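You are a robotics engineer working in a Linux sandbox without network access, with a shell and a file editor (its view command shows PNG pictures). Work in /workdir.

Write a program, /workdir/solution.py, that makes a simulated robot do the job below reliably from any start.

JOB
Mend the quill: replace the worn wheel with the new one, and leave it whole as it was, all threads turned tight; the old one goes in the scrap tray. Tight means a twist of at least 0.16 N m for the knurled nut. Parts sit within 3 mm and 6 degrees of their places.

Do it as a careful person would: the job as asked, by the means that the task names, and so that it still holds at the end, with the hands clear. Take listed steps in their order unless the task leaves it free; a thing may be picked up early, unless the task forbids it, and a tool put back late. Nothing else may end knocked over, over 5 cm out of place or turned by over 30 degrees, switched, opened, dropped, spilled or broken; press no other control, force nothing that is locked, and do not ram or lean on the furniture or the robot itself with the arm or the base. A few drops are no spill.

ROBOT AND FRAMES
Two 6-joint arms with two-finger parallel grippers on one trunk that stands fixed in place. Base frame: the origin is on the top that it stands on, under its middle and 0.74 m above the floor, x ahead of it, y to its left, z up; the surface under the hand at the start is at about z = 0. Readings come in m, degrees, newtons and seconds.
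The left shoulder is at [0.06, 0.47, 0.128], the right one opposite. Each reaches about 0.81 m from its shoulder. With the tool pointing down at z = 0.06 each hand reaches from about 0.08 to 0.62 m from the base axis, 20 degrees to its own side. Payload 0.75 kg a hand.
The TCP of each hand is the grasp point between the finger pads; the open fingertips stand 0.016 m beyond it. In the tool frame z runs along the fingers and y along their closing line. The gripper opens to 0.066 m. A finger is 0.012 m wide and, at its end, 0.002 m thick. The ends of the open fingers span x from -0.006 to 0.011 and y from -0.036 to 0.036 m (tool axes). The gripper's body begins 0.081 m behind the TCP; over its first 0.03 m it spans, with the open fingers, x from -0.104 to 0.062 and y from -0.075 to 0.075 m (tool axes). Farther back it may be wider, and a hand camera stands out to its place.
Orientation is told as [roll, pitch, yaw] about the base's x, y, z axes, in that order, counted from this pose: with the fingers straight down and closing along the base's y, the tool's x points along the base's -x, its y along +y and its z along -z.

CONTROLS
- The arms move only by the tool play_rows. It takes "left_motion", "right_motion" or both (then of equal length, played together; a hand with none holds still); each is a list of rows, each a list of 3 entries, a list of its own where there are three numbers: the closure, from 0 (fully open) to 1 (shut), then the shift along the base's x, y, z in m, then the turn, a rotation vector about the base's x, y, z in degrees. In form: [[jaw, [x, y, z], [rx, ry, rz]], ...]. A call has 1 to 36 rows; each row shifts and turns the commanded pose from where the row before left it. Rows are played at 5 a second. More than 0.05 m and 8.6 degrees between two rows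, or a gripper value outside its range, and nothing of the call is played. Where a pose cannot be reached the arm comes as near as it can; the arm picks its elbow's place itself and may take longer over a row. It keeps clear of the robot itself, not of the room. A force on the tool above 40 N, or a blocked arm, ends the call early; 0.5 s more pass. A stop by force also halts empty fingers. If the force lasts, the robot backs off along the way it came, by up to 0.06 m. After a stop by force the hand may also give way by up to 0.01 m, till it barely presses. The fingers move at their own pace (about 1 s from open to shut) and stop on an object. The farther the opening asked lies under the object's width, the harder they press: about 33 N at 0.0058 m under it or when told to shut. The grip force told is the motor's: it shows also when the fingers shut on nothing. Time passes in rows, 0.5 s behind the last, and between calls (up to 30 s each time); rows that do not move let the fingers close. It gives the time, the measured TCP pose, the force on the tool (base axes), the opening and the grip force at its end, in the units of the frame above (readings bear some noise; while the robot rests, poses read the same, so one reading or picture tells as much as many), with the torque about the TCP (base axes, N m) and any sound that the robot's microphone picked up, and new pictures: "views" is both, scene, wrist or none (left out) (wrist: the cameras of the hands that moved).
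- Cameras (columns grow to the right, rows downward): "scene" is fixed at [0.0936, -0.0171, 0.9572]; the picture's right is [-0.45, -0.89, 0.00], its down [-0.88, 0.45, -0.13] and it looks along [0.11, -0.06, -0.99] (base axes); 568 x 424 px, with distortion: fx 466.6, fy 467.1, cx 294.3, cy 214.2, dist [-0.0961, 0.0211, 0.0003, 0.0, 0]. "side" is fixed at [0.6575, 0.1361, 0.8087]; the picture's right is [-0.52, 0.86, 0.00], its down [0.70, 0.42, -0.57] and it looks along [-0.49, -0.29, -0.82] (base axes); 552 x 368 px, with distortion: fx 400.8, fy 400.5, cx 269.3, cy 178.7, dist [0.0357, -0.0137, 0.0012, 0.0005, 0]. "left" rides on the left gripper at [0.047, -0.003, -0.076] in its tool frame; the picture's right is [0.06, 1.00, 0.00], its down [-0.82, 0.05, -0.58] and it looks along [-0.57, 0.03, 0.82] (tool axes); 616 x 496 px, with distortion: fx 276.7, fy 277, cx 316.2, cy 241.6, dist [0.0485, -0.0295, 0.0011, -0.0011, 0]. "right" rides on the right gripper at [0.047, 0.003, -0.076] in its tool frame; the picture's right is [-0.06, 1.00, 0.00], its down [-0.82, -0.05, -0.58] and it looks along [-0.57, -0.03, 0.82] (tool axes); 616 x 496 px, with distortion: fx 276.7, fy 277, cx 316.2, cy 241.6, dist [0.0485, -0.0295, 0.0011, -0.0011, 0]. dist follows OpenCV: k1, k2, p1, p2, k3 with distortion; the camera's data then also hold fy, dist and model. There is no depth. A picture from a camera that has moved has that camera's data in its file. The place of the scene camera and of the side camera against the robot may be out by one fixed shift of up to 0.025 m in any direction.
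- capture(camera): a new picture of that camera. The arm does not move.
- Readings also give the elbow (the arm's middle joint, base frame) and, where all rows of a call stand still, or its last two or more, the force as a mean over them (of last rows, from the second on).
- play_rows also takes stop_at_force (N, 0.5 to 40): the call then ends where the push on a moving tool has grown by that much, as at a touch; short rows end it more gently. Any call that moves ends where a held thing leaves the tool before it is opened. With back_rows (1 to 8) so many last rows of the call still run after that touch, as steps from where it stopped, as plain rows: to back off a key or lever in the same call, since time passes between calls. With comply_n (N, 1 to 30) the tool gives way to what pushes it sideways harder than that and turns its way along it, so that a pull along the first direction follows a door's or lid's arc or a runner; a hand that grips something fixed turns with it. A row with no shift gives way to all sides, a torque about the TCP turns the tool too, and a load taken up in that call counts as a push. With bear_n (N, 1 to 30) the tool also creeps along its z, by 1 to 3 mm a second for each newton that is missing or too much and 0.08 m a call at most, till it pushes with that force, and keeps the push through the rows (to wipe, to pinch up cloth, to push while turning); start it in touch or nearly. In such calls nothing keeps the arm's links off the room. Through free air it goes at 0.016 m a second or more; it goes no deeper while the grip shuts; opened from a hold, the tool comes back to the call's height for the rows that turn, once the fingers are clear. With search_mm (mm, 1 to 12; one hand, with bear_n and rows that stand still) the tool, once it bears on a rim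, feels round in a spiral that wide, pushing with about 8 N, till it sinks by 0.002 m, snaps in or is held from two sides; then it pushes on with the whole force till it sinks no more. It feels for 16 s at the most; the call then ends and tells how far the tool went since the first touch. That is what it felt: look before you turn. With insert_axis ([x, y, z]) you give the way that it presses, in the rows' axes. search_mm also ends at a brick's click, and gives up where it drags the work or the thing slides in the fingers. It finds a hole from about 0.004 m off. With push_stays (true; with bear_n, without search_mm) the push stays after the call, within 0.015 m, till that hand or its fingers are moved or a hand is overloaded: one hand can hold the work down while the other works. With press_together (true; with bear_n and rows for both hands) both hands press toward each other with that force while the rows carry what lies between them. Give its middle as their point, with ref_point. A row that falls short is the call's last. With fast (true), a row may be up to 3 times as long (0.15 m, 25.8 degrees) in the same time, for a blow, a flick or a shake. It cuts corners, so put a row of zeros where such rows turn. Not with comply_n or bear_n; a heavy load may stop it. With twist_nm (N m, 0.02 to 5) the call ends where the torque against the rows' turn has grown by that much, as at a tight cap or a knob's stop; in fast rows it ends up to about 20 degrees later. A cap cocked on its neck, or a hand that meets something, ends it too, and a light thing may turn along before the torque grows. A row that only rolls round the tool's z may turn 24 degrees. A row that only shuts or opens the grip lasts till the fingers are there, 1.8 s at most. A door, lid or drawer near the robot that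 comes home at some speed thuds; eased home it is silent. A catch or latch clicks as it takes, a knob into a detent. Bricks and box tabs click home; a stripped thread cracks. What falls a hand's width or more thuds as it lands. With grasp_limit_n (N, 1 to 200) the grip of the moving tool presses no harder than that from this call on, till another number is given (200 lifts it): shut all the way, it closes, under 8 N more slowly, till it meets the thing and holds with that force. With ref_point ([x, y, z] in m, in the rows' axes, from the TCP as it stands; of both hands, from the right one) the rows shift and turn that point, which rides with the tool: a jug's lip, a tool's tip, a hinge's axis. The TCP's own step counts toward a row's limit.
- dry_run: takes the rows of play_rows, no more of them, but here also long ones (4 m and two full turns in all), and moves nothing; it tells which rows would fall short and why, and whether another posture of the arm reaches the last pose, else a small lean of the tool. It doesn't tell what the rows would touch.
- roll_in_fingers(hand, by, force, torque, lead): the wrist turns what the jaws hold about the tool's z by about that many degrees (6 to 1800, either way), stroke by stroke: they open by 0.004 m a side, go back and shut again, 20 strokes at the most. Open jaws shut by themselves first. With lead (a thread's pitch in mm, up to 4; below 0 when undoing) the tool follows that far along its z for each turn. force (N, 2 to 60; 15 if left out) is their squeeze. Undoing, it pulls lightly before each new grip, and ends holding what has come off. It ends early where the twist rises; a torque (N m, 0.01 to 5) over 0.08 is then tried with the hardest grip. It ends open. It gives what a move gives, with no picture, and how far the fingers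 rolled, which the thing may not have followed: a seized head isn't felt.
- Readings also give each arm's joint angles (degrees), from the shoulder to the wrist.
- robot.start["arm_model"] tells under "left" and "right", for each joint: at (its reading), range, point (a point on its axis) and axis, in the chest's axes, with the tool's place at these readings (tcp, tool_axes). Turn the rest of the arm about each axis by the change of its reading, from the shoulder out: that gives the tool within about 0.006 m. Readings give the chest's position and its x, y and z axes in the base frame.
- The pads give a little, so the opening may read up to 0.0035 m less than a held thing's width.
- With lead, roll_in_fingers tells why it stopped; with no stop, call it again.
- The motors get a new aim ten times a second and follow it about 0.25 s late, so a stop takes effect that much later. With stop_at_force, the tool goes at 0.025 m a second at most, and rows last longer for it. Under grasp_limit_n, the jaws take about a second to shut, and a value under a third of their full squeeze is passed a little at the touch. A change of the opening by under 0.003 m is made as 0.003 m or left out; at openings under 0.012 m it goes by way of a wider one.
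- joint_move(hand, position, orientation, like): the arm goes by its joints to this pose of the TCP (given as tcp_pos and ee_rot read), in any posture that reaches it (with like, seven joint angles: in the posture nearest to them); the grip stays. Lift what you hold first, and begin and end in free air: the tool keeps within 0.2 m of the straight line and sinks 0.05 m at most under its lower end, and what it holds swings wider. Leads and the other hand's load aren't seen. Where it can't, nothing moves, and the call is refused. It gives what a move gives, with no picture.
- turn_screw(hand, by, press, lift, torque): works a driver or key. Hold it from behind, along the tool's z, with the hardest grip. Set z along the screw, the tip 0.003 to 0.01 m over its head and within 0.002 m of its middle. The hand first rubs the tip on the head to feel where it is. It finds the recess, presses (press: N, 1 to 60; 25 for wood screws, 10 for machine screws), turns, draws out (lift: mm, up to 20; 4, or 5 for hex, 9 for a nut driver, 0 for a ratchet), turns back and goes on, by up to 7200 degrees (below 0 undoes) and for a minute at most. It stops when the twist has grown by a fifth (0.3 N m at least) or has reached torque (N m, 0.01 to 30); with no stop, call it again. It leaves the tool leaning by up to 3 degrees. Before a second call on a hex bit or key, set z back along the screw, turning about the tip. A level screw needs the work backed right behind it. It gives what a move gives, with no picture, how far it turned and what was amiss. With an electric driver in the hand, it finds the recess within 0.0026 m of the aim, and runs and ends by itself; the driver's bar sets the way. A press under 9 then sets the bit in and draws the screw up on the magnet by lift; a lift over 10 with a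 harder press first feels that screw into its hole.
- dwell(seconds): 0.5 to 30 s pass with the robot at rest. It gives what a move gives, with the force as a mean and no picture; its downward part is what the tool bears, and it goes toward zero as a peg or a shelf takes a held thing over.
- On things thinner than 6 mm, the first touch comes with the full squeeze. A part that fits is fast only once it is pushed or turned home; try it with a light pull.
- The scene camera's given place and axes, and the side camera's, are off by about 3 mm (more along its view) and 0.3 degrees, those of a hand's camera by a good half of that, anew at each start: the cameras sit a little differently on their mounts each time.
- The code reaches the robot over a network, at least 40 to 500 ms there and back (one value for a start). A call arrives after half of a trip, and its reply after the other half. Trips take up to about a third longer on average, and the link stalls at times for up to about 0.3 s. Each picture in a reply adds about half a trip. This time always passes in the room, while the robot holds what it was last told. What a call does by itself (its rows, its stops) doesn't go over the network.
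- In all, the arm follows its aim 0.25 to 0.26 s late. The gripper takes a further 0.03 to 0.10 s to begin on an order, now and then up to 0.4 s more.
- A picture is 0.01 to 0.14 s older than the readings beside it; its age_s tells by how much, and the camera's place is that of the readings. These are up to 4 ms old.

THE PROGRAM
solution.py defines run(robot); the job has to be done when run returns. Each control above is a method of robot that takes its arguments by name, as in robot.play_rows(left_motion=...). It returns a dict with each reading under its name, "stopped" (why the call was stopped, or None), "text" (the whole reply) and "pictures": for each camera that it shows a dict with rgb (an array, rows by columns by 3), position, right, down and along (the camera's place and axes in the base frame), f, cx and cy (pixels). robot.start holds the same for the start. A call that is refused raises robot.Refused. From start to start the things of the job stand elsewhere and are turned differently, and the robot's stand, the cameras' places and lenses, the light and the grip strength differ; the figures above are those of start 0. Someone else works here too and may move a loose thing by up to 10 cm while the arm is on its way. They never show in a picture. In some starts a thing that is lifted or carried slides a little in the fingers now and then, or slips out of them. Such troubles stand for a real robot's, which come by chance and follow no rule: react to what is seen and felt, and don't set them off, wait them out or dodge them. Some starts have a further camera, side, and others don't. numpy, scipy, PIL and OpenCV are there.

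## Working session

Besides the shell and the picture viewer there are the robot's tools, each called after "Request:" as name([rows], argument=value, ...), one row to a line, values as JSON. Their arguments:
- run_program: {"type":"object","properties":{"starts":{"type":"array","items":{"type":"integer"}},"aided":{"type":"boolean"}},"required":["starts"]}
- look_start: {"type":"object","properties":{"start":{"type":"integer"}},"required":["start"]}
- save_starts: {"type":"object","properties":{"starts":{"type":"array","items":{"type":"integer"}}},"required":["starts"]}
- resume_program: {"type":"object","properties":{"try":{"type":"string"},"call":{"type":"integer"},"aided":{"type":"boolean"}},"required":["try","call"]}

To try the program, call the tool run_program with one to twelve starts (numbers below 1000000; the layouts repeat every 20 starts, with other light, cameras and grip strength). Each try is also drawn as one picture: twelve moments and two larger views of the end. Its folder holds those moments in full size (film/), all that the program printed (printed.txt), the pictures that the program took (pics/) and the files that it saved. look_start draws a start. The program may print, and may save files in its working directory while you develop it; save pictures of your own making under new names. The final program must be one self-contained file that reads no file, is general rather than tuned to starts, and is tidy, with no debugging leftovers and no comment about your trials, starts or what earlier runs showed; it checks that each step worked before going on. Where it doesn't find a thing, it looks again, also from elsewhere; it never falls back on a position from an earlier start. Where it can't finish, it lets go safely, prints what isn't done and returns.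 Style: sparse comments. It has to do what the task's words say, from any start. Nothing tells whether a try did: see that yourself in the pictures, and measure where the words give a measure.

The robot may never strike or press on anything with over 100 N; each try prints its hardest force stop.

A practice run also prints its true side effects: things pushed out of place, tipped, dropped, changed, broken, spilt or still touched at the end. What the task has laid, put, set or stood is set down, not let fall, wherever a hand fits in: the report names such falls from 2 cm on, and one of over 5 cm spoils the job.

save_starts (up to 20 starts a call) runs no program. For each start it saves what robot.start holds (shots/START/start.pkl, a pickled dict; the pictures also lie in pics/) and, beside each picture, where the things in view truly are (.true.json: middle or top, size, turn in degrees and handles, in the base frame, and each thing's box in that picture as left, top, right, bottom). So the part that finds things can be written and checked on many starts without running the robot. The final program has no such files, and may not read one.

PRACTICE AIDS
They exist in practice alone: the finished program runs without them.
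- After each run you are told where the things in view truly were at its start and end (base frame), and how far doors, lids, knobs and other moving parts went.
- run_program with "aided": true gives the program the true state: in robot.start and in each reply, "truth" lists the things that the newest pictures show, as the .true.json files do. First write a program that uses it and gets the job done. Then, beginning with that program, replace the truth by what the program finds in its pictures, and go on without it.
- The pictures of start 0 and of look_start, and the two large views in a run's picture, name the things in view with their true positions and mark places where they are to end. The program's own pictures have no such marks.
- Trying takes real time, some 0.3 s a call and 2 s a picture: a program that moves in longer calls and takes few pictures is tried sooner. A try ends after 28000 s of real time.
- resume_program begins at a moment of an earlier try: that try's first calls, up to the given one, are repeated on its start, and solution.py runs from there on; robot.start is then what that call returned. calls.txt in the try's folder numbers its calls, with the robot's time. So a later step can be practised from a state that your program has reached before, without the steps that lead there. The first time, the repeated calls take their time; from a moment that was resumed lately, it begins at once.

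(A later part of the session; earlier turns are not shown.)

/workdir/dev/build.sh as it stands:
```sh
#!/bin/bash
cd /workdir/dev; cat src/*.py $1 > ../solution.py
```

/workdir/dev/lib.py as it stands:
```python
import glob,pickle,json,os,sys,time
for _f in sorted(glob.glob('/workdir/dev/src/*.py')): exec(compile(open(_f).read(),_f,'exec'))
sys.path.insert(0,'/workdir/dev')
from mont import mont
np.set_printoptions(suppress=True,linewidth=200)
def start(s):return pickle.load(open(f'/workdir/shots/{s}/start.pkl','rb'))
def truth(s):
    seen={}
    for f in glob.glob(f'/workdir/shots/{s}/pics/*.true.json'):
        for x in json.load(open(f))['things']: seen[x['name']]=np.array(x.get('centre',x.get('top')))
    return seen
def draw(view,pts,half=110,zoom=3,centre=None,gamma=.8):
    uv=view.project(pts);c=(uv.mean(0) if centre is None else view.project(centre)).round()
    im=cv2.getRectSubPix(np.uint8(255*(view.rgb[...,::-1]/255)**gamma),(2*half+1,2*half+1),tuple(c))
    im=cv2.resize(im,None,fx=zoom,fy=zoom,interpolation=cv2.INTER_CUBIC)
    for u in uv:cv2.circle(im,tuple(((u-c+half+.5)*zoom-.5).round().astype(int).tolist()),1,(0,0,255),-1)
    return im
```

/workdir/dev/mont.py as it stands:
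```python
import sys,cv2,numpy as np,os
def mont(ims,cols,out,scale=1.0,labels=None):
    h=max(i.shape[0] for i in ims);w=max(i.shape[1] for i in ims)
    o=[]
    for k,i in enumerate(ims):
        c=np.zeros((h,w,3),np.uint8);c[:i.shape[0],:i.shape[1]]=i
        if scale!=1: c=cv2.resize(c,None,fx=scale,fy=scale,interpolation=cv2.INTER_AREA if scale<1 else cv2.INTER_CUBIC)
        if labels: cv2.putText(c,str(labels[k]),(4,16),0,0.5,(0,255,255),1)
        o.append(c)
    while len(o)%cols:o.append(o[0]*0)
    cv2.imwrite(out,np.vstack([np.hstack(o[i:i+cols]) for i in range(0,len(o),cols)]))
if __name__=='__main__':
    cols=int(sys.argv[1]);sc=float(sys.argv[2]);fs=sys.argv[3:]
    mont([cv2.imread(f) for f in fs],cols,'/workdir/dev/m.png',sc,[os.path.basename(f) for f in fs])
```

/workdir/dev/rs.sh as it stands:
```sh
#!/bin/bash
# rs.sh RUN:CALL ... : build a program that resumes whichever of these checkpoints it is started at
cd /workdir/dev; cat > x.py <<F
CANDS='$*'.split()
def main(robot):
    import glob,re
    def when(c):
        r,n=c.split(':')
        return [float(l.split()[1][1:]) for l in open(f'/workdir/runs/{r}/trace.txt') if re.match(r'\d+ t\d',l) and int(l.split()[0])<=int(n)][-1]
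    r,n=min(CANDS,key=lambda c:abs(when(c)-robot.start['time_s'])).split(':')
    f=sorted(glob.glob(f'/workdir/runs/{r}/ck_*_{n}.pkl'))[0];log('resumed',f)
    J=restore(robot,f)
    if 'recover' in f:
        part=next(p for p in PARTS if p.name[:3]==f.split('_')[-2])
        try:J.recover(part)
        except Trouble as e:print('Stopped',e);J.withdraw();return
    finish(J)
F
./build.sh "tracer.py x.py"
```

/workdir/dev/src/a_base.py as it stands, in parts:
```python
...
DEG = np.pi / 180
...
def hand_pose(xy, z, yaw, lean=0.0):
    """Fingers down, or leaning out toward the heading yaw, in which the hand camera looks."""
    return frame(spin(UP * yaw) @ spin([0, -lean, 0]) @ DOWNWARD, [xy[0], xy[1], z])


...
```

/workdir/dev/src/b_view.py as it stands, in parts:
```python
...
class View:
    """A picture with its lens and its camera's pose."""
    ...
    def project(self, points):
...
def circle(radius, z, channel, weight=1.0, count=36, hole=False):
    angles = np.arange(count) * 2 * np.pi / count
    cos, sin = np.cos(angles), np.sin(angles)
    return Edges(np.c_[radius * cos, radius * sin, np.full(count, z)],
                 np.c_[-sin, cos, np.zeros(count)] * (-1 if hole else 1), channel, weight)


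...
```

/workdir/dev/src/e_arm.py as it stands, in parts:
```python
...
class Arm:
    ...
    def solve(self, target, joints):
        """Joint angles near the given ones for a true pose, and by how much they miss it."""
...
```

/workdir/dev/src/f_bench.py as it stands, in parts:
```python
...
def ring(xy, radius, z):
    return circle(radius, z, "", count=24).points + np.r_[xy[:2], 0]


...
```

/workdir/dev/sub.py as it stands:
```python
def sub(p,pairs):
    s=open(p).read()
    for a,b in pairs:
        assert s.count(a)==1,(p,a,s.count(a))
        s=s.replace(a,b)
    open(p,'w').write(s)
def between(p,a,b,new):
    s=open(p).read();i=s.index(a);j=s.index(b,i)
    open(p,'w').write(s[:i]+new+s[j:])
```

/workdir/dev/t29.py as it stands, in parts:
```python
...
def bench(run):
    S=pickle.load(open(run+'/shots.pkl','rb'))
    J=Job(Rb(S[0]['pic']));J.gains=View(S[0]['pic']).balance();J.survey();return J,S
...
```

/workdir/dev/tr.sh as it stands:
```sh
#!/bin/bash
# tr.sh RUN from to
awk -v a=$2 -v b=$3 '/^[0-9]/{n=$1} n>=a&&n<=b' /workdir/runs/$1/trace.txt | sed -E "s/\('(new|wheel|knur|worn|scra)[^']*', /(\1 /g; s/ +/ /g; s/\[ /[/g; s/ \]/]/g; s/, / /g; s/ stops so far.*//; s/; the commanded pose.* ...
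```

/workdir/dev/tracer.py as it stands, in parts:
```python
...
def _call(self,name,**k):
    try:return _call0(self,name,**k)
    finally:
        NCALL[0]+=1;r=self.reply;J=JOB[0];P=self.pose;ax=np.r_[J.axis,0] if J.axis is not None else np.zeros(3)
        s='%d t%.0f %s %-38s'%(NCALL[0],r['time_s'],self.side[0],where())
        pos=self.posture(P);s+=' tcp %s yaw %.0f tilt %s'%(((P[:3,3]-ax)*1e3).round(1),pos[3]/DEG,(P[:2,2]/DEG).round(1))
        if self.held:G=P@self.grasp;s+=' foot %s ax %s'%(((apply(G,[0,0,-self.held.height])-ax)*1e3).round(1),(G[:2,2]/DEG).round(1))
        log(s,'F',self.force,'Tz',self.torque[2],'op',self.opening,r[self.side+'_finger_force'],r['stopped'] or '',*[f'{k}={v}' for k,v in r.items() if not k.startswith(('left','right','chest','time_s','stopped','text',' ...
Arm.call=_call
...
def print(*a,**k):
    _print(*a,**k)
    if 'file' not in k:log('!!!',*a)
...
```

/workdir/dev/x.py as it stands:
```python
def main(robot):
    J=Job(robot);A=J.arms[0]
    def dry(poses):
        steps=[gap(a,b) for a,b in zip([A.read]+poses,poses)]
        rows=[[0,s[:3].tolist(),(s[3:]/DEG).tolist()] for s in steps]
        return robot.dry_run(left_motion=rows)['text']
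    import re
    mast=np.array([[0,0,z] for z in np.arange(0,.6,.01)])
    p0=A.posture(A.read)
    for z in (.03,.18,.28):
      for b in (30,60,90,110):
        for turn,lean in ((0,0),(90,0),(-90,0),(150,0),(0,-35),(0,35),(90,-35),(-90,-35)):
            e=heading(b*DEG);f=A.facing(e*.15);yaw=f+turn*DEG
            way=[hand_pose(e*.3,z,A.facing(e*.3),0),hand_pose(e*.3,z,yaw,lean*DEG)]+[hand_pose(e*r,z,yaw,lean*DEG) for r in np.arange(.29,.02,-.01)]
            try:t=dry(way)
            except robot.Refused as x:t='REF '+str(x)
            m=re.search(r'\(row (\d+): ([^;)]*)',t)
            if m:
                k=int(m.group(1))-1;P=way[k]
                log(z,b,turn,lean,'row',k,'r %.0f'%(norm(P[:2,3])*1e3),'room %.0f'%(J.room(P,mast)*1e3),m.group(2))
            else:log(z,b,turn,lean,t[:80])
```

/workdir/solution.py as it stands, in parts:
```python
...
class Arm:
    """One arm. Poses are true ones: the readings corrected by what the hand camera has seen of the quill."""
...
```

```bash
cd /workdir; cat runs/02[2345]_*/trace.txt | grep 'travel miss' | sed 's/.*\[//; s/\]//' | python3 -c "
import sys,numpy as np
a=np.array([[float(x) for x in l.split()] for l in sys.stdin]);d=np.linalg.norm(a[:,:3],axis=1);r=np.linalg.norm(a[:,3:],axis=1)
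print(len(a),np.percentile(d,[50,90,99,99.9]),np.sort(d)[-12:].round(),np.sort(r)[-12:].round(1))"; bash dev/tr.sh 028_start74 418 446 200 | grep -v 'learn\|sight'| cut -c1-200
```

```text
1680 [ 3.27983963  7.61316706 19.56741651 27.7458028 ] [21. 22. 22. 22. 23. 23. 23. 24. 25. 27. 30. 56.] [3.6 3.6 3.7 3.7 3.7 3.7 3.8 3.9 3.9 3.9 4.  4.1]
418 t602 l put_aside.put.lower.move tcp [-138.1 12.5 62.6] yaw -79 tilt [8. -43.3] foot [-137.8 10.6 54.1] ax [10.4 -55.9] F [-0.9 -1.7 5.4] Tz 0.05 op 0.031 33.0 
419 t603 l put_aside.put.lower.move tcp [-140.3 10.3 52.5] yaw -79 tilt [8.1 -43.2] foot [-139.9 8.4 44.] ax [10.6 -55.9] F [2.5 -0.9 5.6] Tz -0.09 op 0.031 33.0 
420 t604 l put_aside.put.lower.move tcp [-139.9 11.5 42.3] yaw -80 tilt [7.9 -43.2] foot [-139.5 9.6 33.8] ax [10.1 -56.] F [-0.9 -1.3 5.1] Tz 0.04 op 0.031 33.1 
421 t606 l put_aside.put.lower.move tcp [-140.1 11.6 33.5] yaw -79 tilt [8.3 -42.9] foot [-139.7 9.8 25.] ax [10.6 -55.8] F [-0.2 -1.7 5.8] Tz 0.02 op 0.031 33.6 
 lower left -0.7
422 t607 l put_aside.put.lower.move tcp [-140.4 11.6 30.9] yaw -79 tilt [8.1 -43.1] foot [-140. 9.7 22.4] ax [10.4 -55.9] F [-0.8 -1.7 5.8] Tz 0.03 op 0.031 33.0 
423 t608 l put_aside.put.lower.move tcp [-140.2 11.5 27.8] yaw -79 tilt [8.1 -43.1] foot [-139.9 9.6 19.3] ax [10.5 -55.9] F [0.9 -0.9 6.7] Tz -0.08 op 0.031 32.6 
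424 t609 l put_aside.put.lower.move tcp [-139.4 10.3 27.4] yaw -80 tilt [7.9 -43.5] foot [-139. 8.4 18.9] ax [10.3 -56.] F [-2.9 2.3 10.4] Tz -0.01 op 0.031 32.6 
425 t610 l put_aside.put.lower.move tcp [-138.7 8.7 27.4] yaw -79 tilt [8.2 -43.9] foot [-138.3 6.6 18.9] ax [10.6 -56.] F [-1.8 1. 12.5] Tz -0.05 op 0.031 32.8 
426 t611 l put_aside.put.lower.move tcp [-138.3 6.5 26.9] yaw -79 tilt [8.1 -44.5] foot [-137.9 4.3 18.5] ax [10.5 -56.1] F [-2.4 1.7 15.] Tz 0.08 op 0.031 33.2 
427 t612 l put_aside.put.lower.relax tcp [-138.3 6.3 27.4] yaw -80 tilt [8.1 -44.7] foot [-138. 4. 18.9] ax [10.4 -56.2] F [-1. -1.5 -4.9] Tz 0.06 op 0.031 32.8 
 lower left 12.7
428 t613 l put_aside.put.release.grip tcp [-137.8 6.3 27.4] yaw -80 tilt [7.9 -44.7] F [0.8 -1. -1.7] Tz -0.09 op 0.044 0.0 
429 t614 l put.release.lift.move tcp [-139.4 4.2 72.5] yaw -80 tilt [7.8 -45.1] F [-1.1 0.2 -9.6] Tz 0.02 op 0.044 0.1 
430 t616 l fit_on.fetch.locate.grip tcp [-137.9 3.9 73.2] yaw -79 tilt [8.3 -45.1] F [1.1 0. -9.8] Tz -0.05 op 0.066 0.2 
431 t617 l fetch.locate.travel.move tcp [-136.1 5.7 82.8] yaw -85 tilt [3.4 -42.5] F [0.9 0.7 -4.2] Tz -0.13 op 0.066 0.0 
 travel miss [-17.1 -12.6 -92.21 -46.08 19.08 50.91]
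432 t618 l fit_on.fetch.locate.look tcp [-136. 5.5 83.2] yaw -85 tilt [3.5 -42.6] F [2.3 0.5 -4.2] Tz -0.12 op 0.066 0.1 
 truth [(new [0.265 0.1 0.092] 0) (wheel [0.265 0.1 0.113] 0) (knur [0.134 0.102 0.016] 90) (worn [0.397 -0.16 0.02] 0) (scra [0.402 -0.158 0.013] 0)]
433 t619 l fetch.locate.travel.move tcp [-134. 6. 94.7] yaw -82 tilt [5.8 -41.4] F [2.3 0. -1.2] Tz -0.19 op 0.066 0.1 
 travel miss [23.32 -11.83 -80.28 -41.81 -23.34 -39.86]
434 t620 l fit_on.fetch.locate.look tcp [-134.1 5.7 95.2] yaw -82 tilt [5.9 -41.4] F [1.3 -0.1 -1.3] Tz -0.17 op 0.066 0.1 
 truth [(new [0.265 0.1 0.092] 0) (wheel [0.265 0.1 0.113] 0) (knur [0.134 0.102 0.016] 90) (worn [0.397 -0.16 0.02] 0) (scra [0.402 -0.158 0.013] 0)]
435 t621 l fetch.locate.travel.move tcp [-135.5 5.2 96.7] yaw -82 tilt [6.1 -41.5] F [2.2 0. -1.7] Tz -0.16 op 0.066 0.0 
 travel miss [23.97 15.89 -78.28 -23.8 -49.67 -104.91]
436 t622 l fit_on.fetch.locate.look tcp [-135.5 4.9 97.1] yaw -82 tilt [6. -41.5] F [1.5 -0.5 -1.3] Tz -0.17 op 0.066 0.1 
 truth [(new [0.265 0.1 0.092] 0) (wheel [0.265 0.1 0.113] 0) (knur [0.134 0.102 0.016] 90) (worn [0.397 -0.16 0.02] 0) (scra [0.402 -0.158 0.013] 0)]
 lie nut mid [-135.6 -1.2 18.] axis [0.19 -0.98 -0.02] tilt 91 score 1.85
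 way_to [-79. 0.]
437 t625 l fit_on.fetch.pick.grip tcp [-135.1 4.1 98.3] yaw -82 tilt [6.2 -41.7] F [2.4 -1. -1.6] Tz -0.18 op 0.054 0.0 
438 t626 l fetch.pick.travel.move tcp [-135.1 4.1 98.6] yaw -82 tilt [6.1 -41.6] F [2.8 -1.8 -2.2] Tz -0.12 op 0.054 0.1 
 travel miss [-0.79 11.91 3.82 -46.55 -7.92 -2.42]
439 t627 l fit_on.fetch.pick.look tcp [-135. 3.9 98.9] yaw -82 tilt [6.2 -41.7] F [1.6 -1.1 -1.7] Tz -0.12 op 0.054 0.2 
 truth [(new [0.265 0.1 0.092] 0) (wheel [0.265 0.1 0.113] 0) (knur [0.134 0.102 0.016] 90) (worn [0.397 -0.16 0.02] 0) (scra [0.402 -0.158 0.013] 0)]
 lie nut mid [-135.2 -2.3 17.9] axis [0.2 -0.98 0.04] tilt 88 score 1.50
440 t628 l fetch.pick.travel.move tcp [-135.2 3.5 99.4] yaw -82 tilt [6.2 -41.7] F [1.5 0. -1.2] Tz -0.12 op 0.054 0.1 
 travel miss [-1.28 12.43 34.11 -46.65 -7.99 -2.47]
441 t629 l fit_on.fetch.pick.look tcp [-135.2 3.3 99.6] yaw -82 tilt [6.2 -41.7] F [1.5 -0.1 -1.1] Tz -0.1 op 0.054 0.0 
 truth [(new [0.265 0.1 0.092] 0) (wheel [0.265 0.1 0.113] 0) (knur [0.134 0.102 0.016] 90) (worn [0.397 -0.16 0.02] 0) (scra [0.402 -0.158 0.013] 0)]
 lie nut mid [-135.6 -2.2 18.2] axis [0.19 -0.98 0.04] tilt 88 score 1.60
442 t632 l pick.take.come_round.settle tcp [-137.7 4.8 23.5] yaw -81 tilt [4.8 -33.4] F [-0.7 -1. -1.] Tz 0.18 op 0.054 0.0 stopped in row 4 (left hand): the force on the tool passed its limit at 60 N
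 lower left -3.5
443 t633 l fetch.pick.take.settle tcp [-136.6 2.2 23.5] yaw -80 tilt [5.5 -33.4] F [-1. 0. -0.1] Tz 0.17 op 0.0538 0.0 stopped in row 2 (left hand): the force on the tool passed its limit at 46 N (the
444 t633 l pick.take.close_on.relax tcp [-136.6 2.2 23.5] yaw -80 tilt [5.5 -33.4] F [-0.5 0.9 0.] Tz 0.07 op 0.054 0.2
445 t635 l pick.take.close_on.grip tcp [-136.6 2.2 23.5] yaw -80 tilt [5.5 -33.4] F [0.2 1.5 0.6] Tz 0.02 op 0.0307 33.1
446 t636 l fetch.pick.lift.move tcp [-136.6 2.2 23.5] yaw -80 tilt [5.5 -33.5] foot [-137.1 5.3 17.9] ax [9.6 -56.4] F [1.2 -4.2 -1.6] Tz 0.07 op 0.0307 33.0
```

```bash
cd /workdir/dev; python3 - <<'F'
from sub import *
sub('tracer.py',[("if not k.startswith(('left','right','chest','time_s','stopped','text','pictures','truth'))])",
"if not k.startswith(('left_','right_','chest','time_s','stopped','text','pictures','truth'))])")])
F
./rs.sh 028_start74:378; cat >> ../solution.py <<'F'
_c9=Arm.call
def c9(self,name,**k):
    if NCALL[0]>=436:raise SystemExit
    return _c9(self,name,**k)
Arm.call=c9
F
```

```text
(no output)
```

Request:
resume_program(try="runs/028_start74", call=378, aided=true)

```text
start 74: the program ran to its end; ended at 644 s after 58 calls; force stops 0; side effects: none; picture: runs/031_start74/film.png
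truly, at the start (base frame, m): new wheel middle [0.297, 0.291, 0.016], turned -51.0 degrees; wheel flange middle [0.265, 0.1, 0.113], turned -90.0 degrees; knurled nut middle [0.265, 0.1, 0.126], turned -90.0 degrees; worn wheel middle [0.265, 0.1, 0.092], turned -90.0 degrees; scrap tray top [0.401, -0.159, 0.004], turned -66.0 degrees; scrap tray middle [0.401, -0.159, 0.013], turned -66.0 degrees; leaflet middle [0.557, 0.215, 0.133], turned -78.0 degrees
truly, at the end (base frame, m): new wheel middle [0.265, 0.1, 0.092], turned -75.0 degrees; wheel flange middle [0.265, 0.1, 0.113], turned -90.0 degrees; knurled nut middle [-0.045, 0.164, 0.008], turned 124.0 degrees; worn wheel middle [0.397, -0.16, 0.02], turned -132.0 degrees; scrap tray top [0.402, -0.158, 0.004], turned -65.0 degrees; tape measure middle [0.64, -0.37, 0.033], turned -120.0 degrees; scrap tray middle [0.402, -0.158, 0.013], turned -65.0 degrees; torch middle [0.63, -0.78, 0.022], turned -78.0 degrees
Trying again: the fingers met something above the nut
Trying again: the fingers met something above the nut
```

```bash
cd /workdir; grep -v truth runs/031_start74/trace.txt | grep 'out of reach\|lie \|way_to\|!!!' | sed -E 's/ +/ /g; s/F \[.*left hand out of reach, approached as far as the arm can//' | cut -c1-260 | head -30; python3 - <<'F'
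import pickle
s=pickle.load(open('/workdir/shots/0/start.pkl','rb'))
print(s['arm_model']['left'])
F
```

```text
 lie nut mid [-41.4 10.8 16.5] axis [-0.96 0.06 -0.28] tilt 106 score 0.71
 lie nut mid [-315.4 61.8 8.6] axis [-0.01 0.01 -1. ] tilt 179 score 2.41
 way_to [-129. -35.]
397 t572 l pick.travel.move.c9 tcp [-328.9 48.6 298.3] yaw -83 tilt [-3.7 21.8] =row 15 (row 15: the arm would meet the robot's body; short by 0.011 m and 7.0 degrees) left joints allow a turn about the tool's z of=[0.0, -150.0]
 lie nut mid [-315.8 64.2 8.7] axis [ 0.03 0.01 -1. ] tilt 178 score 2.44
399 t574 l pick.travel.move.c9 tcp [-329.4 48. 298.5] yaw -83 tilt [-3.5 21.8] =row 1 (row 1: the arm would meet the robot's body; short by 0.016 m and 6.0 degrees) left joints allow a turn about the tool's z of=[0.0, -150.0]
 lie nut mid [-316.3 64.8 8.6] axis [ 0.04 0.01 -1. ] tilt 178 score 2.43
401 t577 l take.come_round.settle.c9 tcp [-329.3 48.3 297.2] yaw -83 tilt [-3.5 22. ] =row 1 (row 1: the arm would meet the robot's body; short by 0.04 m and 4.0 degrees) left joints allow a turn about the tool's z of=[0.0, -150.0]
402 t578 l take.come_round.settle.c9 tcp [-329.3 48.4 297. ] yaw -83 tilt [-3.5 22. ] =row 1 (row 1: the arm would meet the robot's body; short by 0.043 m and 5.0 degrees) left joints allow a turn about the tool's z of=[0.0, -150.0]
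403 t578 l take.come_round.settle.c9 tcp [-329.3 48.4 296.8] yaw -83 tilt [-3.5 22.1] =row 1 (row 1: the arm would meet the robot's body; short by 0.044 m and 5.0 degrees) left joints allow a turn about the tool's z of=[0.0, -150.0]
404 t579 l take.come_round.settle.c9 tcp [-329.3 48.4 296.7] yaw -83 tilt [-3.5 22.1] =row 1 (row 1: the arm would meet the robot's body; short by 0.042 m and 5.0 degrees) left joints allow a turn about the tool's z of=[0.0, -150.0]
405 t580 l come_round.lower.move.c9 tcp [-329.3 48.5 296.4] yaw -83 tilt [-3.5 22.1] =row 1 (row 1: the arm would meet the robot's body; short by 0.021 m and 8.0 degrees) left joints allow a turn about the tool's z of=[0.0, -150.0]
407 t582 l come_round.lower.move.c9 tcp [-329.8 45.5 292.5] yaw -84 tilt [-3.3 20.9] =row 1 (row 1: the arm would meet the robot's body; short by 0.016 m and 6.0 degrees) left joints allow a turn about the tool's z of=[0.0, -150.0]
!!! Trying again: the fingers met something above the nut
 lie nut mid [-316. 61.1 7.9] axis [-0.01 0. -1. ] tilt 179 score 2.44
 way_to [-129. -35.]
418 t610 l pick.travel.move.c9 tcp [-330.4 49.7 296.9] yaw -82 tilt [-4. 21.8] =row 14 (row 14: the arm would meet the robot's body; short by 0.004 m and 3.0 degrees) left joints allow a turn about the tool's z of=[0.0, -150.0]
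 lie nut mid [-316.6 64. 7.7] axis [ 0.03 0. -1. ] tilt 178 score 2.36
420 t613 l pick.travel.move.c9 tcp [-330.1 49.3 296.9] yaw -82 tilt [-3.7 21.6] =row 1 (row 1: the arm would meet the robot's body; short by 0.012 m and 6.0 degrees) left joints allow a turn about the tool's z of=[0.0, -150.0]
 lie nut mid [-316.2 63.6 7.6] axis [ 0.04 -0.01 -1. ] tilt 178 score 2.42
422 t615 l take.come_round.settle.c9 tcp [-330.5 49.3 297. ] yaw -82 tilt [-3.6 21.6] =row 1 (row 1: the arm would meet the robot's body; short by 0.042 m and 4.0 degrees) left joints allow a turn about the tool's z of=[0.0, -150.0]
423 t616 l take.come_round.settle.c9 tcp [-330.5 49.3 297. ] yaw -82 tilt [-3.6 21.6] =row 1 (row 1: the arm would meet the robot's body; short by 0.047 m and 5.0 degrees) left joints allow a turn about the tool's z of=[0.0, -150.0]
424 t617 l take.come_round.settle.c9 tcp [-330.6 49.2 297. ] yaw -82 tilt [-3.6 21.6] =row 1 (row 1: the arm would meet the robot's body; short by 0.044 m and 5.0 degrees) left joints allow a turn about the tool's z of=[0.0, -150.0]
425 t618 l take.come_round.settle.c9 tcp [-330.7 49.1 297. ] yaw -82 tilt [-3.6 21.5] =row 1 (row 1: the arm would meet the robot's body; short by 0.044 m and 5.0 degrees) left joints allow a turn about the tool's z of=[0.0, -150.0]
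426 t619 l come_round.lower.move.c9 tcp [-330.7 49.1 297. ] yaw -82 tilt [-3.6 21.5] =row 1 (row 1: the arm would meet the robot's body; short by 0.019 m and 6.0 degrees) left joints allow a turn about the tool's z of=[0.0, -150.0]
!!! Trying again: the fingers met something above the nut
 lie nut mid [-315.6 61.2 6.6] axis [-0. -0.01 1. ] tilt 0 score 2.43
 way_to [-129. -35.]
{'at': [61.46, 30.26, 0.01, 34.25, 0.03, 116.35, 61.42], 'range': [[-175.0, 175.0], [-104.0, 70.0], [0.0, 0.0], [2.0, 178.0], [-175.0, 175.0], [-105.0, 126.0], [-175.0, 175.0]], 'point': [[0.06, 0.47, -0.048], [0.06, 0.47, 0.0], [0.06, 0.47, 0.0], [0.1568, 0.292, 0.2292], [0.2431, 0.1334, 0.3152], [0.2862, 0.0541, 0.3583], [0.2854, 0.0555, 0.2535]], 'axis': [[0.0, 0.0, -1.0], [0.8785, 0.4778, 0.0], [0.0, 0.0, 0.0], [0.8785, 0.4778, 0.0], [-0.4313, 0.793, -0.4303], [0.8786, 0.4776, -0.0005], [0.0076, -0.0129, 0.9999]], 'slides': [False, False, False, False, False, False, False], 'tcp': [0.2848, 0.0567, 0.1585], 'tool_axes': [[-1.0, 0.0001, 0.0068], [0.0002, 0.9999, 0.0129], [-0.0068, 0.0129, -0.9999]]}
```

```bash
cd /workdir/dev; cat > t30.py <<'F'
from t29 import *
J,S=bench('/workdir/runs/025_start74');A=J.arms[0]
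ax=np.r_[J.axis,0]
for p,yaw,lean in (((-138,6,27),-80,45),((-138,4,73),-79,45),((-136,5.7,83),-85,42.5),((-135,4,98),-82,41.7),((-138,4,180),-79,45)):
    P=hand_pose(ax[:2]+np.array(p[:2])/1e3,p[2]/1e3,yaw*DEG,lean*DEG)
    q,m=A.solve(hand_pose(P[:2,3],P[2,3],yaw*DEG),A.rest);q,m=A.solve(P,q);print((q/DEG).round(),m)
F
python3 t30.py; cd ..; bash dev/tr.sh 025_start63 405 423 200 | grep -v 'learn\|sight\|travel'| cut -c1-200
```

```text
[ 78.   0. 150.  -6. -15.   4.] 1.0822529803053092e-05
[ 79.  -9. 147.  -6.  -2.   6.] 1.4163514043938204e-05
[ 74. -11. 144.  54.   9. -62.] 1.50302182560679e-06
[ 76. -13. 142.  22.  11. -26.] 1.3702531240931351e-06
[ 79. -24. 134.   1.  24.  -1.] 6.1208693492991e-07
406 capture
!!! Trying again: the nut slipped out of the fingers
=== checkpoint recover_nut_406 call 406
408 t555 l recover.check.inspect.grip tcp [1.4 -1.5 173.3] yaw -64 tilt [-0.3 0.9] F [7.8 -14.5 3.3] Tz -0.01 op 0.0466 0.1 
 truth [(new [0.265 0.05 0.092] 0) (wheel [0.265 0.05 0.113] 0) (knur [0.201 0.047 0.016] 90) (worn [0.3 -0.251 0.02] 0) (scra [0.301 -0.25 0.013] 0)]
 fit nut moved [-0.11 0.01 5.42 -0. -0. 0.] share 0.09
 truth [(new [0.265 0.05 0.092] 0) (wheel [0.265 0.05 0.113] 0) (knur [0.201 0.047 0.016] 90) (worn [0.3 -0.251 0.02] 0) (scra [0.301 -0.25 0.013] 0)]
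 fit nut moved [-0.08 -0.04 2.29 -0. 0. 0.] share 0.10
 inspect nut None
413 capture
 changes [array([-62. -4.])]
414 t564 l recover.locate.grip tcp [125.6 431.1 255.9] yaw 0 tilt [-0.2 -1.5] F [-9.5 0.2 -6.] Tz -0.02 op 0.066 0.1 
417 t574 l recover.locate.look tcp [-40. 0.8 170.6] yaw -161 tilt [-2. 0.8] F [-3.9 10. -3.] Tz 0.03 op 0.066 0.1 
 truth [(new [0.265 0.05 0.092] 0) (wheel [0.265 0.05 0.113] 0) (knur [0.201 0.047 0.016] 90) (worn [0.3 -0.251 0.02] 0) (scra [0.301 -0.25 0.013] 0)]
419 t578 l recover.locate.look tcp [-73.6 19.1 176.4] yaw -61 tilt [1. 2.3] F [4.2 -13.8 3.1] Tz -0.03 op 0.066 0.0 
 truth [(new [0.265 0.05 0.092] 0) (wheel [0.265 0.05 0.113] 0) (knur [0.201 0.047 0.016] 90) (worn [0.3 -0.251 0.02] 0) (scra [0.301 -0.25 0.013] 0)]
421 t582 l recover.locate.look tcp [-83.2 -20.5 173.8] yaw 39 tilt [1.1 2.1] F [-2.8 14.6 -5.9] Tz -0.03 op 0.066 0.1 
 truth [(new [0.265 0.05 0.092] 0) (wheel [0.265 0.05 0.113] 0) (knur [0.201 0.047 0.016] 90) (worn [0.3 -0.251 0.02] 0) (scra [0.301 -0.25 0.013] 0)]
 lie nut mid [-63.6 -1.6 12.3] axis [1. 0.05 0.01] tilt 89 score 1.85
423 capture
=== checkpoint fit_on_nut_423 call 423
```

```bash
cd /workdir/dev; cat > t31.py <<'F'
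from lib import *
ims=[]
for s in (0,3):
  S=start(s)
  for c in ('scene','side'):
    if c not in S['pictures']:continue
    v=View(S['pictures'][c]);im=np.ascontiguousarray(S['pictures'][c]['rgb'][...,::-1])
    im=np.uint8(255*(im/255)**.7)
    for z in np.arange(0,.6,.1):
        for p in v.project(ring((0,0),.05,z)):cv2.circle(im,tuple(map(int,p)),1,(0,0,255) if z else (0,255,0),-1)
    ims.append(cv2.resize(im,(568,424)))
mont(ims,2,'m.png',1,['']*len(ims))
F
python3 t31.py
```

```text
(no output)
```

View /workdir/dev/m.png

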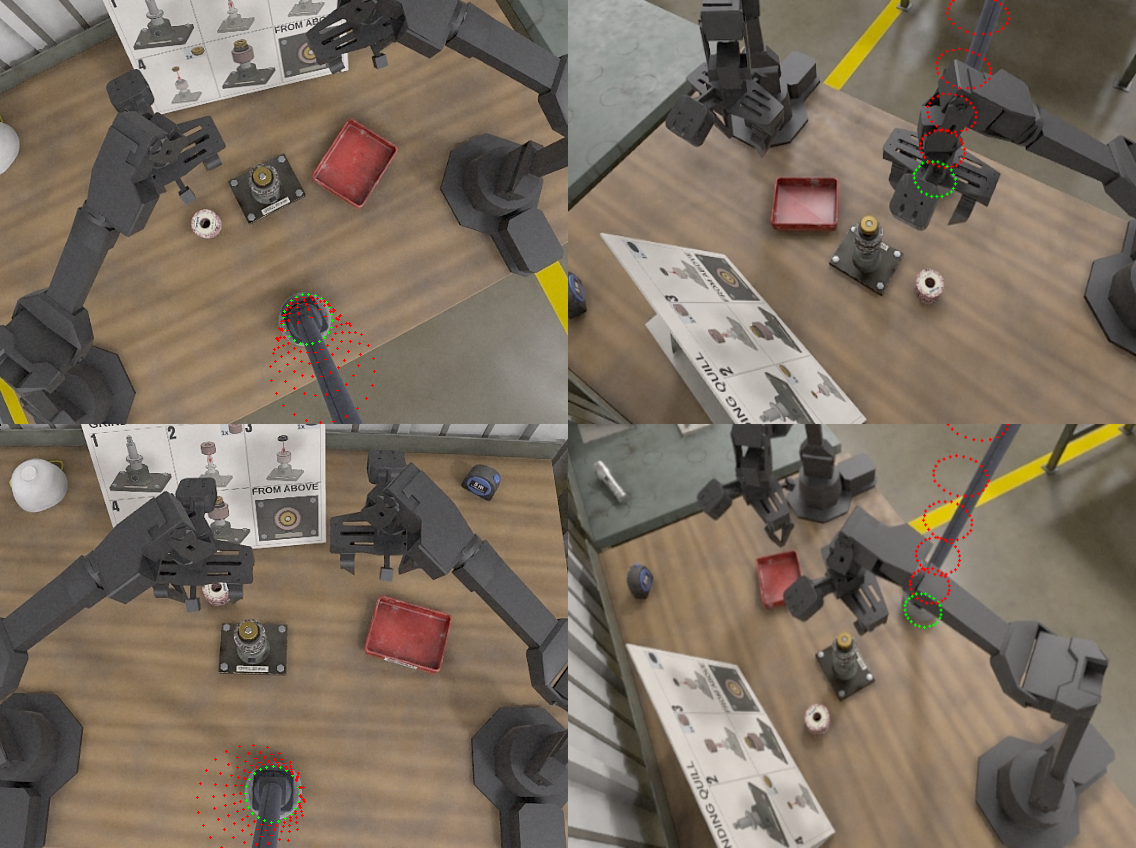

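```bash
cd /workdir; python3 - <<'F'
import glob,re,numpy as np
for f in sorted(glob.glob('runs/02[2345]_*/trace.txt')):
    L=open(f).read().split('\n')
    for i,l in enumerate(L):
        if 'travel miss' in l:
            a=np.array(l.split('[')[1].rstrip(']').split(),float)
            if np.linalg.norm(a[:3])>21:print(f[5:16],a,re.sub(' +',' ',L[i-1])[:110])
F
```

```text
022_start36 [-3.18 -2.74 22.03  0.37  3.71 -0.26] 174 t253 r scrap.travel.move tcp [ 11.5 -262.3 120. ] yaw 144 tilt [-25.8 17. ] foot [ 6.1 -259.6 90.3] ax [ 3
023_start39 [ 2.24  0.21 21.31 -0.03 -2.37  0.2 ] 188 t307 r fetch.put_aside.travel.move tcp [ -94.6 -129.8 95.3] yaw 66 tilt [12. 22.3] foot [ -92.6 -127.8 66.
023_start51 [ 0.11 -2.23 21.17  0.48 -1.92 -0.41] 177 t284 r scrap.travel.move tcp [ 13.5 -207. 118.9] yaw 36 tilt [21.5 14.9] foot [ 16.3 -205.4 89.3] ax [-1.9
023_start52 [-1.42  0.22 21.03  1.22 -1.59 -0.09] 174 t284 r scrap.travel.move tcp [-116. -243.5 119.3] yaw 46 tilt [14.9 14.9] foot [-113.8 -241.4 89.1] ax [-1
023_start53 [ 1.07 -3.15 22.84  1.69 -1.34  0.28] 174 t264 r scrap.travel.move tcp [ -68.8 -255.9 121.7] yaw 62 tilt [ 6.2 10.9] foot [ -68.7 -256.2 90.8] ax [-
023_start54 [ 0.14 -1.77 22.78  0.73 -1.57 -0.33] 171 t248 r scrap.travel.move tcp [ 94.7 -290.5 119.3] yaw 33 tilt [22. 13.8] foot [ 97.2 -289. 90.9] ax [-1.6 
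023_start55 [-1.34 -1.21 22.24  1.43 -1.16  0.42] 167 t237 r scrap.travel.move tcp [ -81.4 -307.6 121.2] yaw 50 tilt [13.9 16.8] foot [ -80.4 -306.3 90.3] ax [-
023_start57 [ 0.14 -2.38 26.77 -1.03 -2.9  -0.05] 180 t311 r scrap.travel.move tcp [-122.2 -277.7 125.3] yaw 2 tilt [35.8 0.3] foot [-118. -278.1 95. ] ax [-2.9
023_start61 [ 0.8  -2.7  21.77 -1.69 -2.15 -0.19] 164 t254 r scrap.travel.move tcp [ 15.9 -274. 119.6] yaw -4 tilt [30.6 -3.3] foot [ 20.1 -275.1 89.9] ax [-2.1
024_start62 [-1.41  1.03 21.4   0.45 -1.87  0.35] 189 t256 r engage.park.travel.move tcp [ 62.5 -542.5 271.4] yaw 0 tilt [1.9 0.5] F [-9.2 -0.2 -7.1] Tz -0.02 o
025_start63 [ 1.32  4.56 55.61  1.72  0.78  1.06] 308 t409 l fetch.pick.travel.move tcp [-238.4 18.3 103.2] yaw -93 tilt [ -3.1 -42.7] F [ 2.4 -1.1 5.4] Tz -0.0
025_start67 [-1.08 -1.09 23.14  0.69 -2.13  0.26] 173 t258 r scrap.travel.move tcp [ -51.3 -284.6 118.2] yaw 26 tilt [19.7 9.5] foot [ -47.7 -283. 91.3] ax [-2.
025_start68 [-0.82  0.51 29.57  0.79 -2.89 -0.23] 163 t311 r scrap.travel.move tcp [ 31.2 -283.4 129. ] yaw 32 tilt [26.8 15.7] foot [ 35.2 -281.5 97.8] ax [-2.
025_start71 [-1.92 -1.68 23.67  1.28 -1.52  0.24] 172 t303 r scrap.travel.move tcp [ 21.4 -215.8 123.8] yaw 52 tilt [16.7 20.7] foot [ 22.1 -215.3 91.7] ax [-1.
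025_start72 [-2.54  0.69 25.26  1.33 -1.95  0.27] 165 t231 r scrap.travel.move tcp [-118.7 -240.3 123.5] yaw 42 tilt [16.1 13.9] foot [-115.4 -237.6 93.4] ax [-
```

```bash
cd /workdir; for r in 025_start68 025_start69; do echo == $r; grep -v '^ ' runs/$r/trace.txt | grep -B1 'release.grip\|^DROP' | grep -v '^--' | sed -E 's/ +/ /g; s/yaw.*foot/foot/; s/ F \[.*//' | grep -v release.grip | cut -c1-150; grep LAND runs/$r/trace.txt | cut -c1-170; done; grep -l DROP runs/025*/trace.txt | xargs grep -h '^DROP' | awk '{print $2,$NF}' | sort | tr '\n' ' '
```

```text
== 025_start68
92 t184 l put_aside.put.lower.relax tcp [-138.3 -0.3 19.6] foot [-138.2 0.5 -0.2] ax [0.1 0.5]
120 t231 l put_aside.put.lower.relax tcp [ 3.8 149.9 19.4] foot [ 2.6 151. 0.1] ax [-0.5 0.4]
171 t324 r scrap.put.lower.relax tcp [ 75.8 -255.5 35.9] foot [ 78.7 -253.9 5.3] ax [-0.5 -0.2]
213 t393 l fit_on.slide_on.lower.relax tcp [ 0.1 -0.5 102.8] foot [ 0.2 -0. 76.6] ax [-0.3 0.5]
249 t447 l fit_on.slide_on.lower.relax tcp [ 0.3 -0.5 129.1] foot [ 0.5 -0.2 106.8] ax [-0.2 0.2]
269 capture
DROP nut fit_on.slide_on.travel.move [-0.047 -0.004 0.177]
308 capture
DROP nut fit_on.slide_on.travel.move [ 0.003 -0.005 0.175]
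349 capture
DROP nut fit_on.slide_on.travel.move [-0.044 -0.001 0.176]
388 capture
DROP nut fit_on.slide_on.travel.move [-0.11 -0.005 0.182]
428 capture
DROP nut fit_on.slide_on.travel.move [-0.056 -0.003 0.179]
478 t996 l put_aside.put.lower.relax tcp [-138. -1.1 25.8] foot [-138.5 3.3 -0.6] ax [-0.1 -0.1]
509 t1043 l fit_on.slide_on.lower.relax tcp [ -0.3 -0.3 152.2] foot [ -0.2 0.1 130.3] ax [-0.2 0.3]
590 t1233 l screw_down.relax tcp [ -0.2 0.8 140.1] yaw 92 tilt [0.1 0.2]
LAND nut fit_on.slide_on.travel.move [-0.047 -0.004  0.177] -> [(array([-0.111, -0.007,  0.008]), 0, [0.0, 0.015])] call 285
LAND nut fit_on.slide_on.travel.move [ 0.003 -0.005  0.175] -> [(array([-0.179, -0.002,  0.008]), 0, [0.0, 0.015])] call 324
LAND nut fit_on.slide_on.travel.move [-0.044 -0.001  0.176] -> [(array([-0.108,  0.   ,  0.008]), 0, [0.0, 0.015])] call 365
LAND nut fit_on.slide_on.travel.move [-0.11  -0.005  0.182] -> [(array([-0.106, -0.001,  0.008]), 0, [0.0, 0.015])] call 404
LAND nut fit_on.slide_on.travel.move [-0.056 -0.003  0.179] -> [(array([-0.07 ,  0.008,  0.008]), 0, [0.0, 0.015])] call 444
== 025_start69
111 t161 l put_aside.put.lower.relax tcp [-134.5 85.7 19.6] foot [-135.8 85.2 2.5] ax [-0.2 0.3]
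142 t200 l put_aside.put.lower.relax tcp [-54. 151.4 23.7] foot [-54.5 153.5 -2.3] ax [-0.4 0.7]
194 t269 r scrap.put.lower.relax tcp [ 3.7 -292.7 37.4] foot [ 4.2 -292.6 6.5] ax [-0.4 -0.2]
242 t321 l fit_on.slide_on.lower.relax tcp [ 0.6 -1.2 104. ] foot [-0.1 1.1 76.7] ax [-0.1 0.1]
262 capture
DROP flange fit_on.slide_on.travel.move [-0.025 0.073 0.16 ]
302 capture
DROP flange fit_on.slide_on.travel.move [-0.024 0.062 0.182]
351 t508 l put_aside.put.lower.relax tcp [ 4.2 155.8 21.7] foot [ 4.9 155.1 0.2] ax [-0.6 0.7]
369 capture
DROP flange fit_on.slide_on.travel.move [-0.001 -0.007 0.176]
412 capture
DROP flange fit_on.slide_on.travel.move [0.003 0.034 0.178]
450 capture
DROP flange fit_on.slide_on.travel.move [ 0.002 -0.008 0.175]
551 t850 l fit_on.slide_on.lower.relax tcp [ 1. -2.6 127.5] foot [ -0.1 0.1 107.3] ax [-0.1 0.4]
588 t890 l fit_on.slide_on.lower.relax tcp [ -0.1 -0.8 153. ] foot [ -0.2 -0.6 128.5] ax [-0.1 0.2]
LAND flange fit_on.slide_on.travel.move [-0.025  0.073  0.16 ] -> [(array([-0.04 ,  0.108,  0.005]), 0, [0.0, 0.01])] call 279
LAND flange fit_on.slide_on.travel.move [-0.024  0.062  0.182] -> [(array([-0.035,  0.092,  0.005]), 0, [0.0, 0.01])] call 318
LAND flange fit_on.slide_on.travel.move [-0.001 -0.007  0.176] -> [(array([0.009, 0.076, 0.011]), 20, [-0.003, 0.025])] call 385
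LAND flange fit_on.slide_on.travel.move [0.003 0.034 0.178] -> [(array([-0.008,  0.158,  0.005]), 0, [0.0, 0.01])] call 428
LAND flange fit_on.slide_on.travel.move [ 0.002 -0.008  0.175] -> [(array([-0.024,  0.105,  0.005]), 180, [0.0, 0.01])] call 467
flange 0.066] flange 0.074] flange 0.077] flange 0.169] flange 0.172] flange 0.175] flange 0.176] flange 0.176] flange 0.178] flange 0.182] flange 0.182] flange ] flange ] nut 0.026] nut 0.069] nut 0.073] nut 0.074] nut 0.131] nut 0.147] nut 0.156] nut 0.157] nut 0.158] nut 0.166] nut 0.167] nut 0.171] nut 0.172] nut 0.175] nut 0.175] nut 0.176] nut 0.177] nut 0.179] nut 0.181] nut 0.181] nut 0.182] nut 0.182] nut 0.182] nut 0.182] nut 0.183] nut 0.184] nut 0.185] nut 0.185] nut 0.189] nut ] nut ] worn 0.152] 
```

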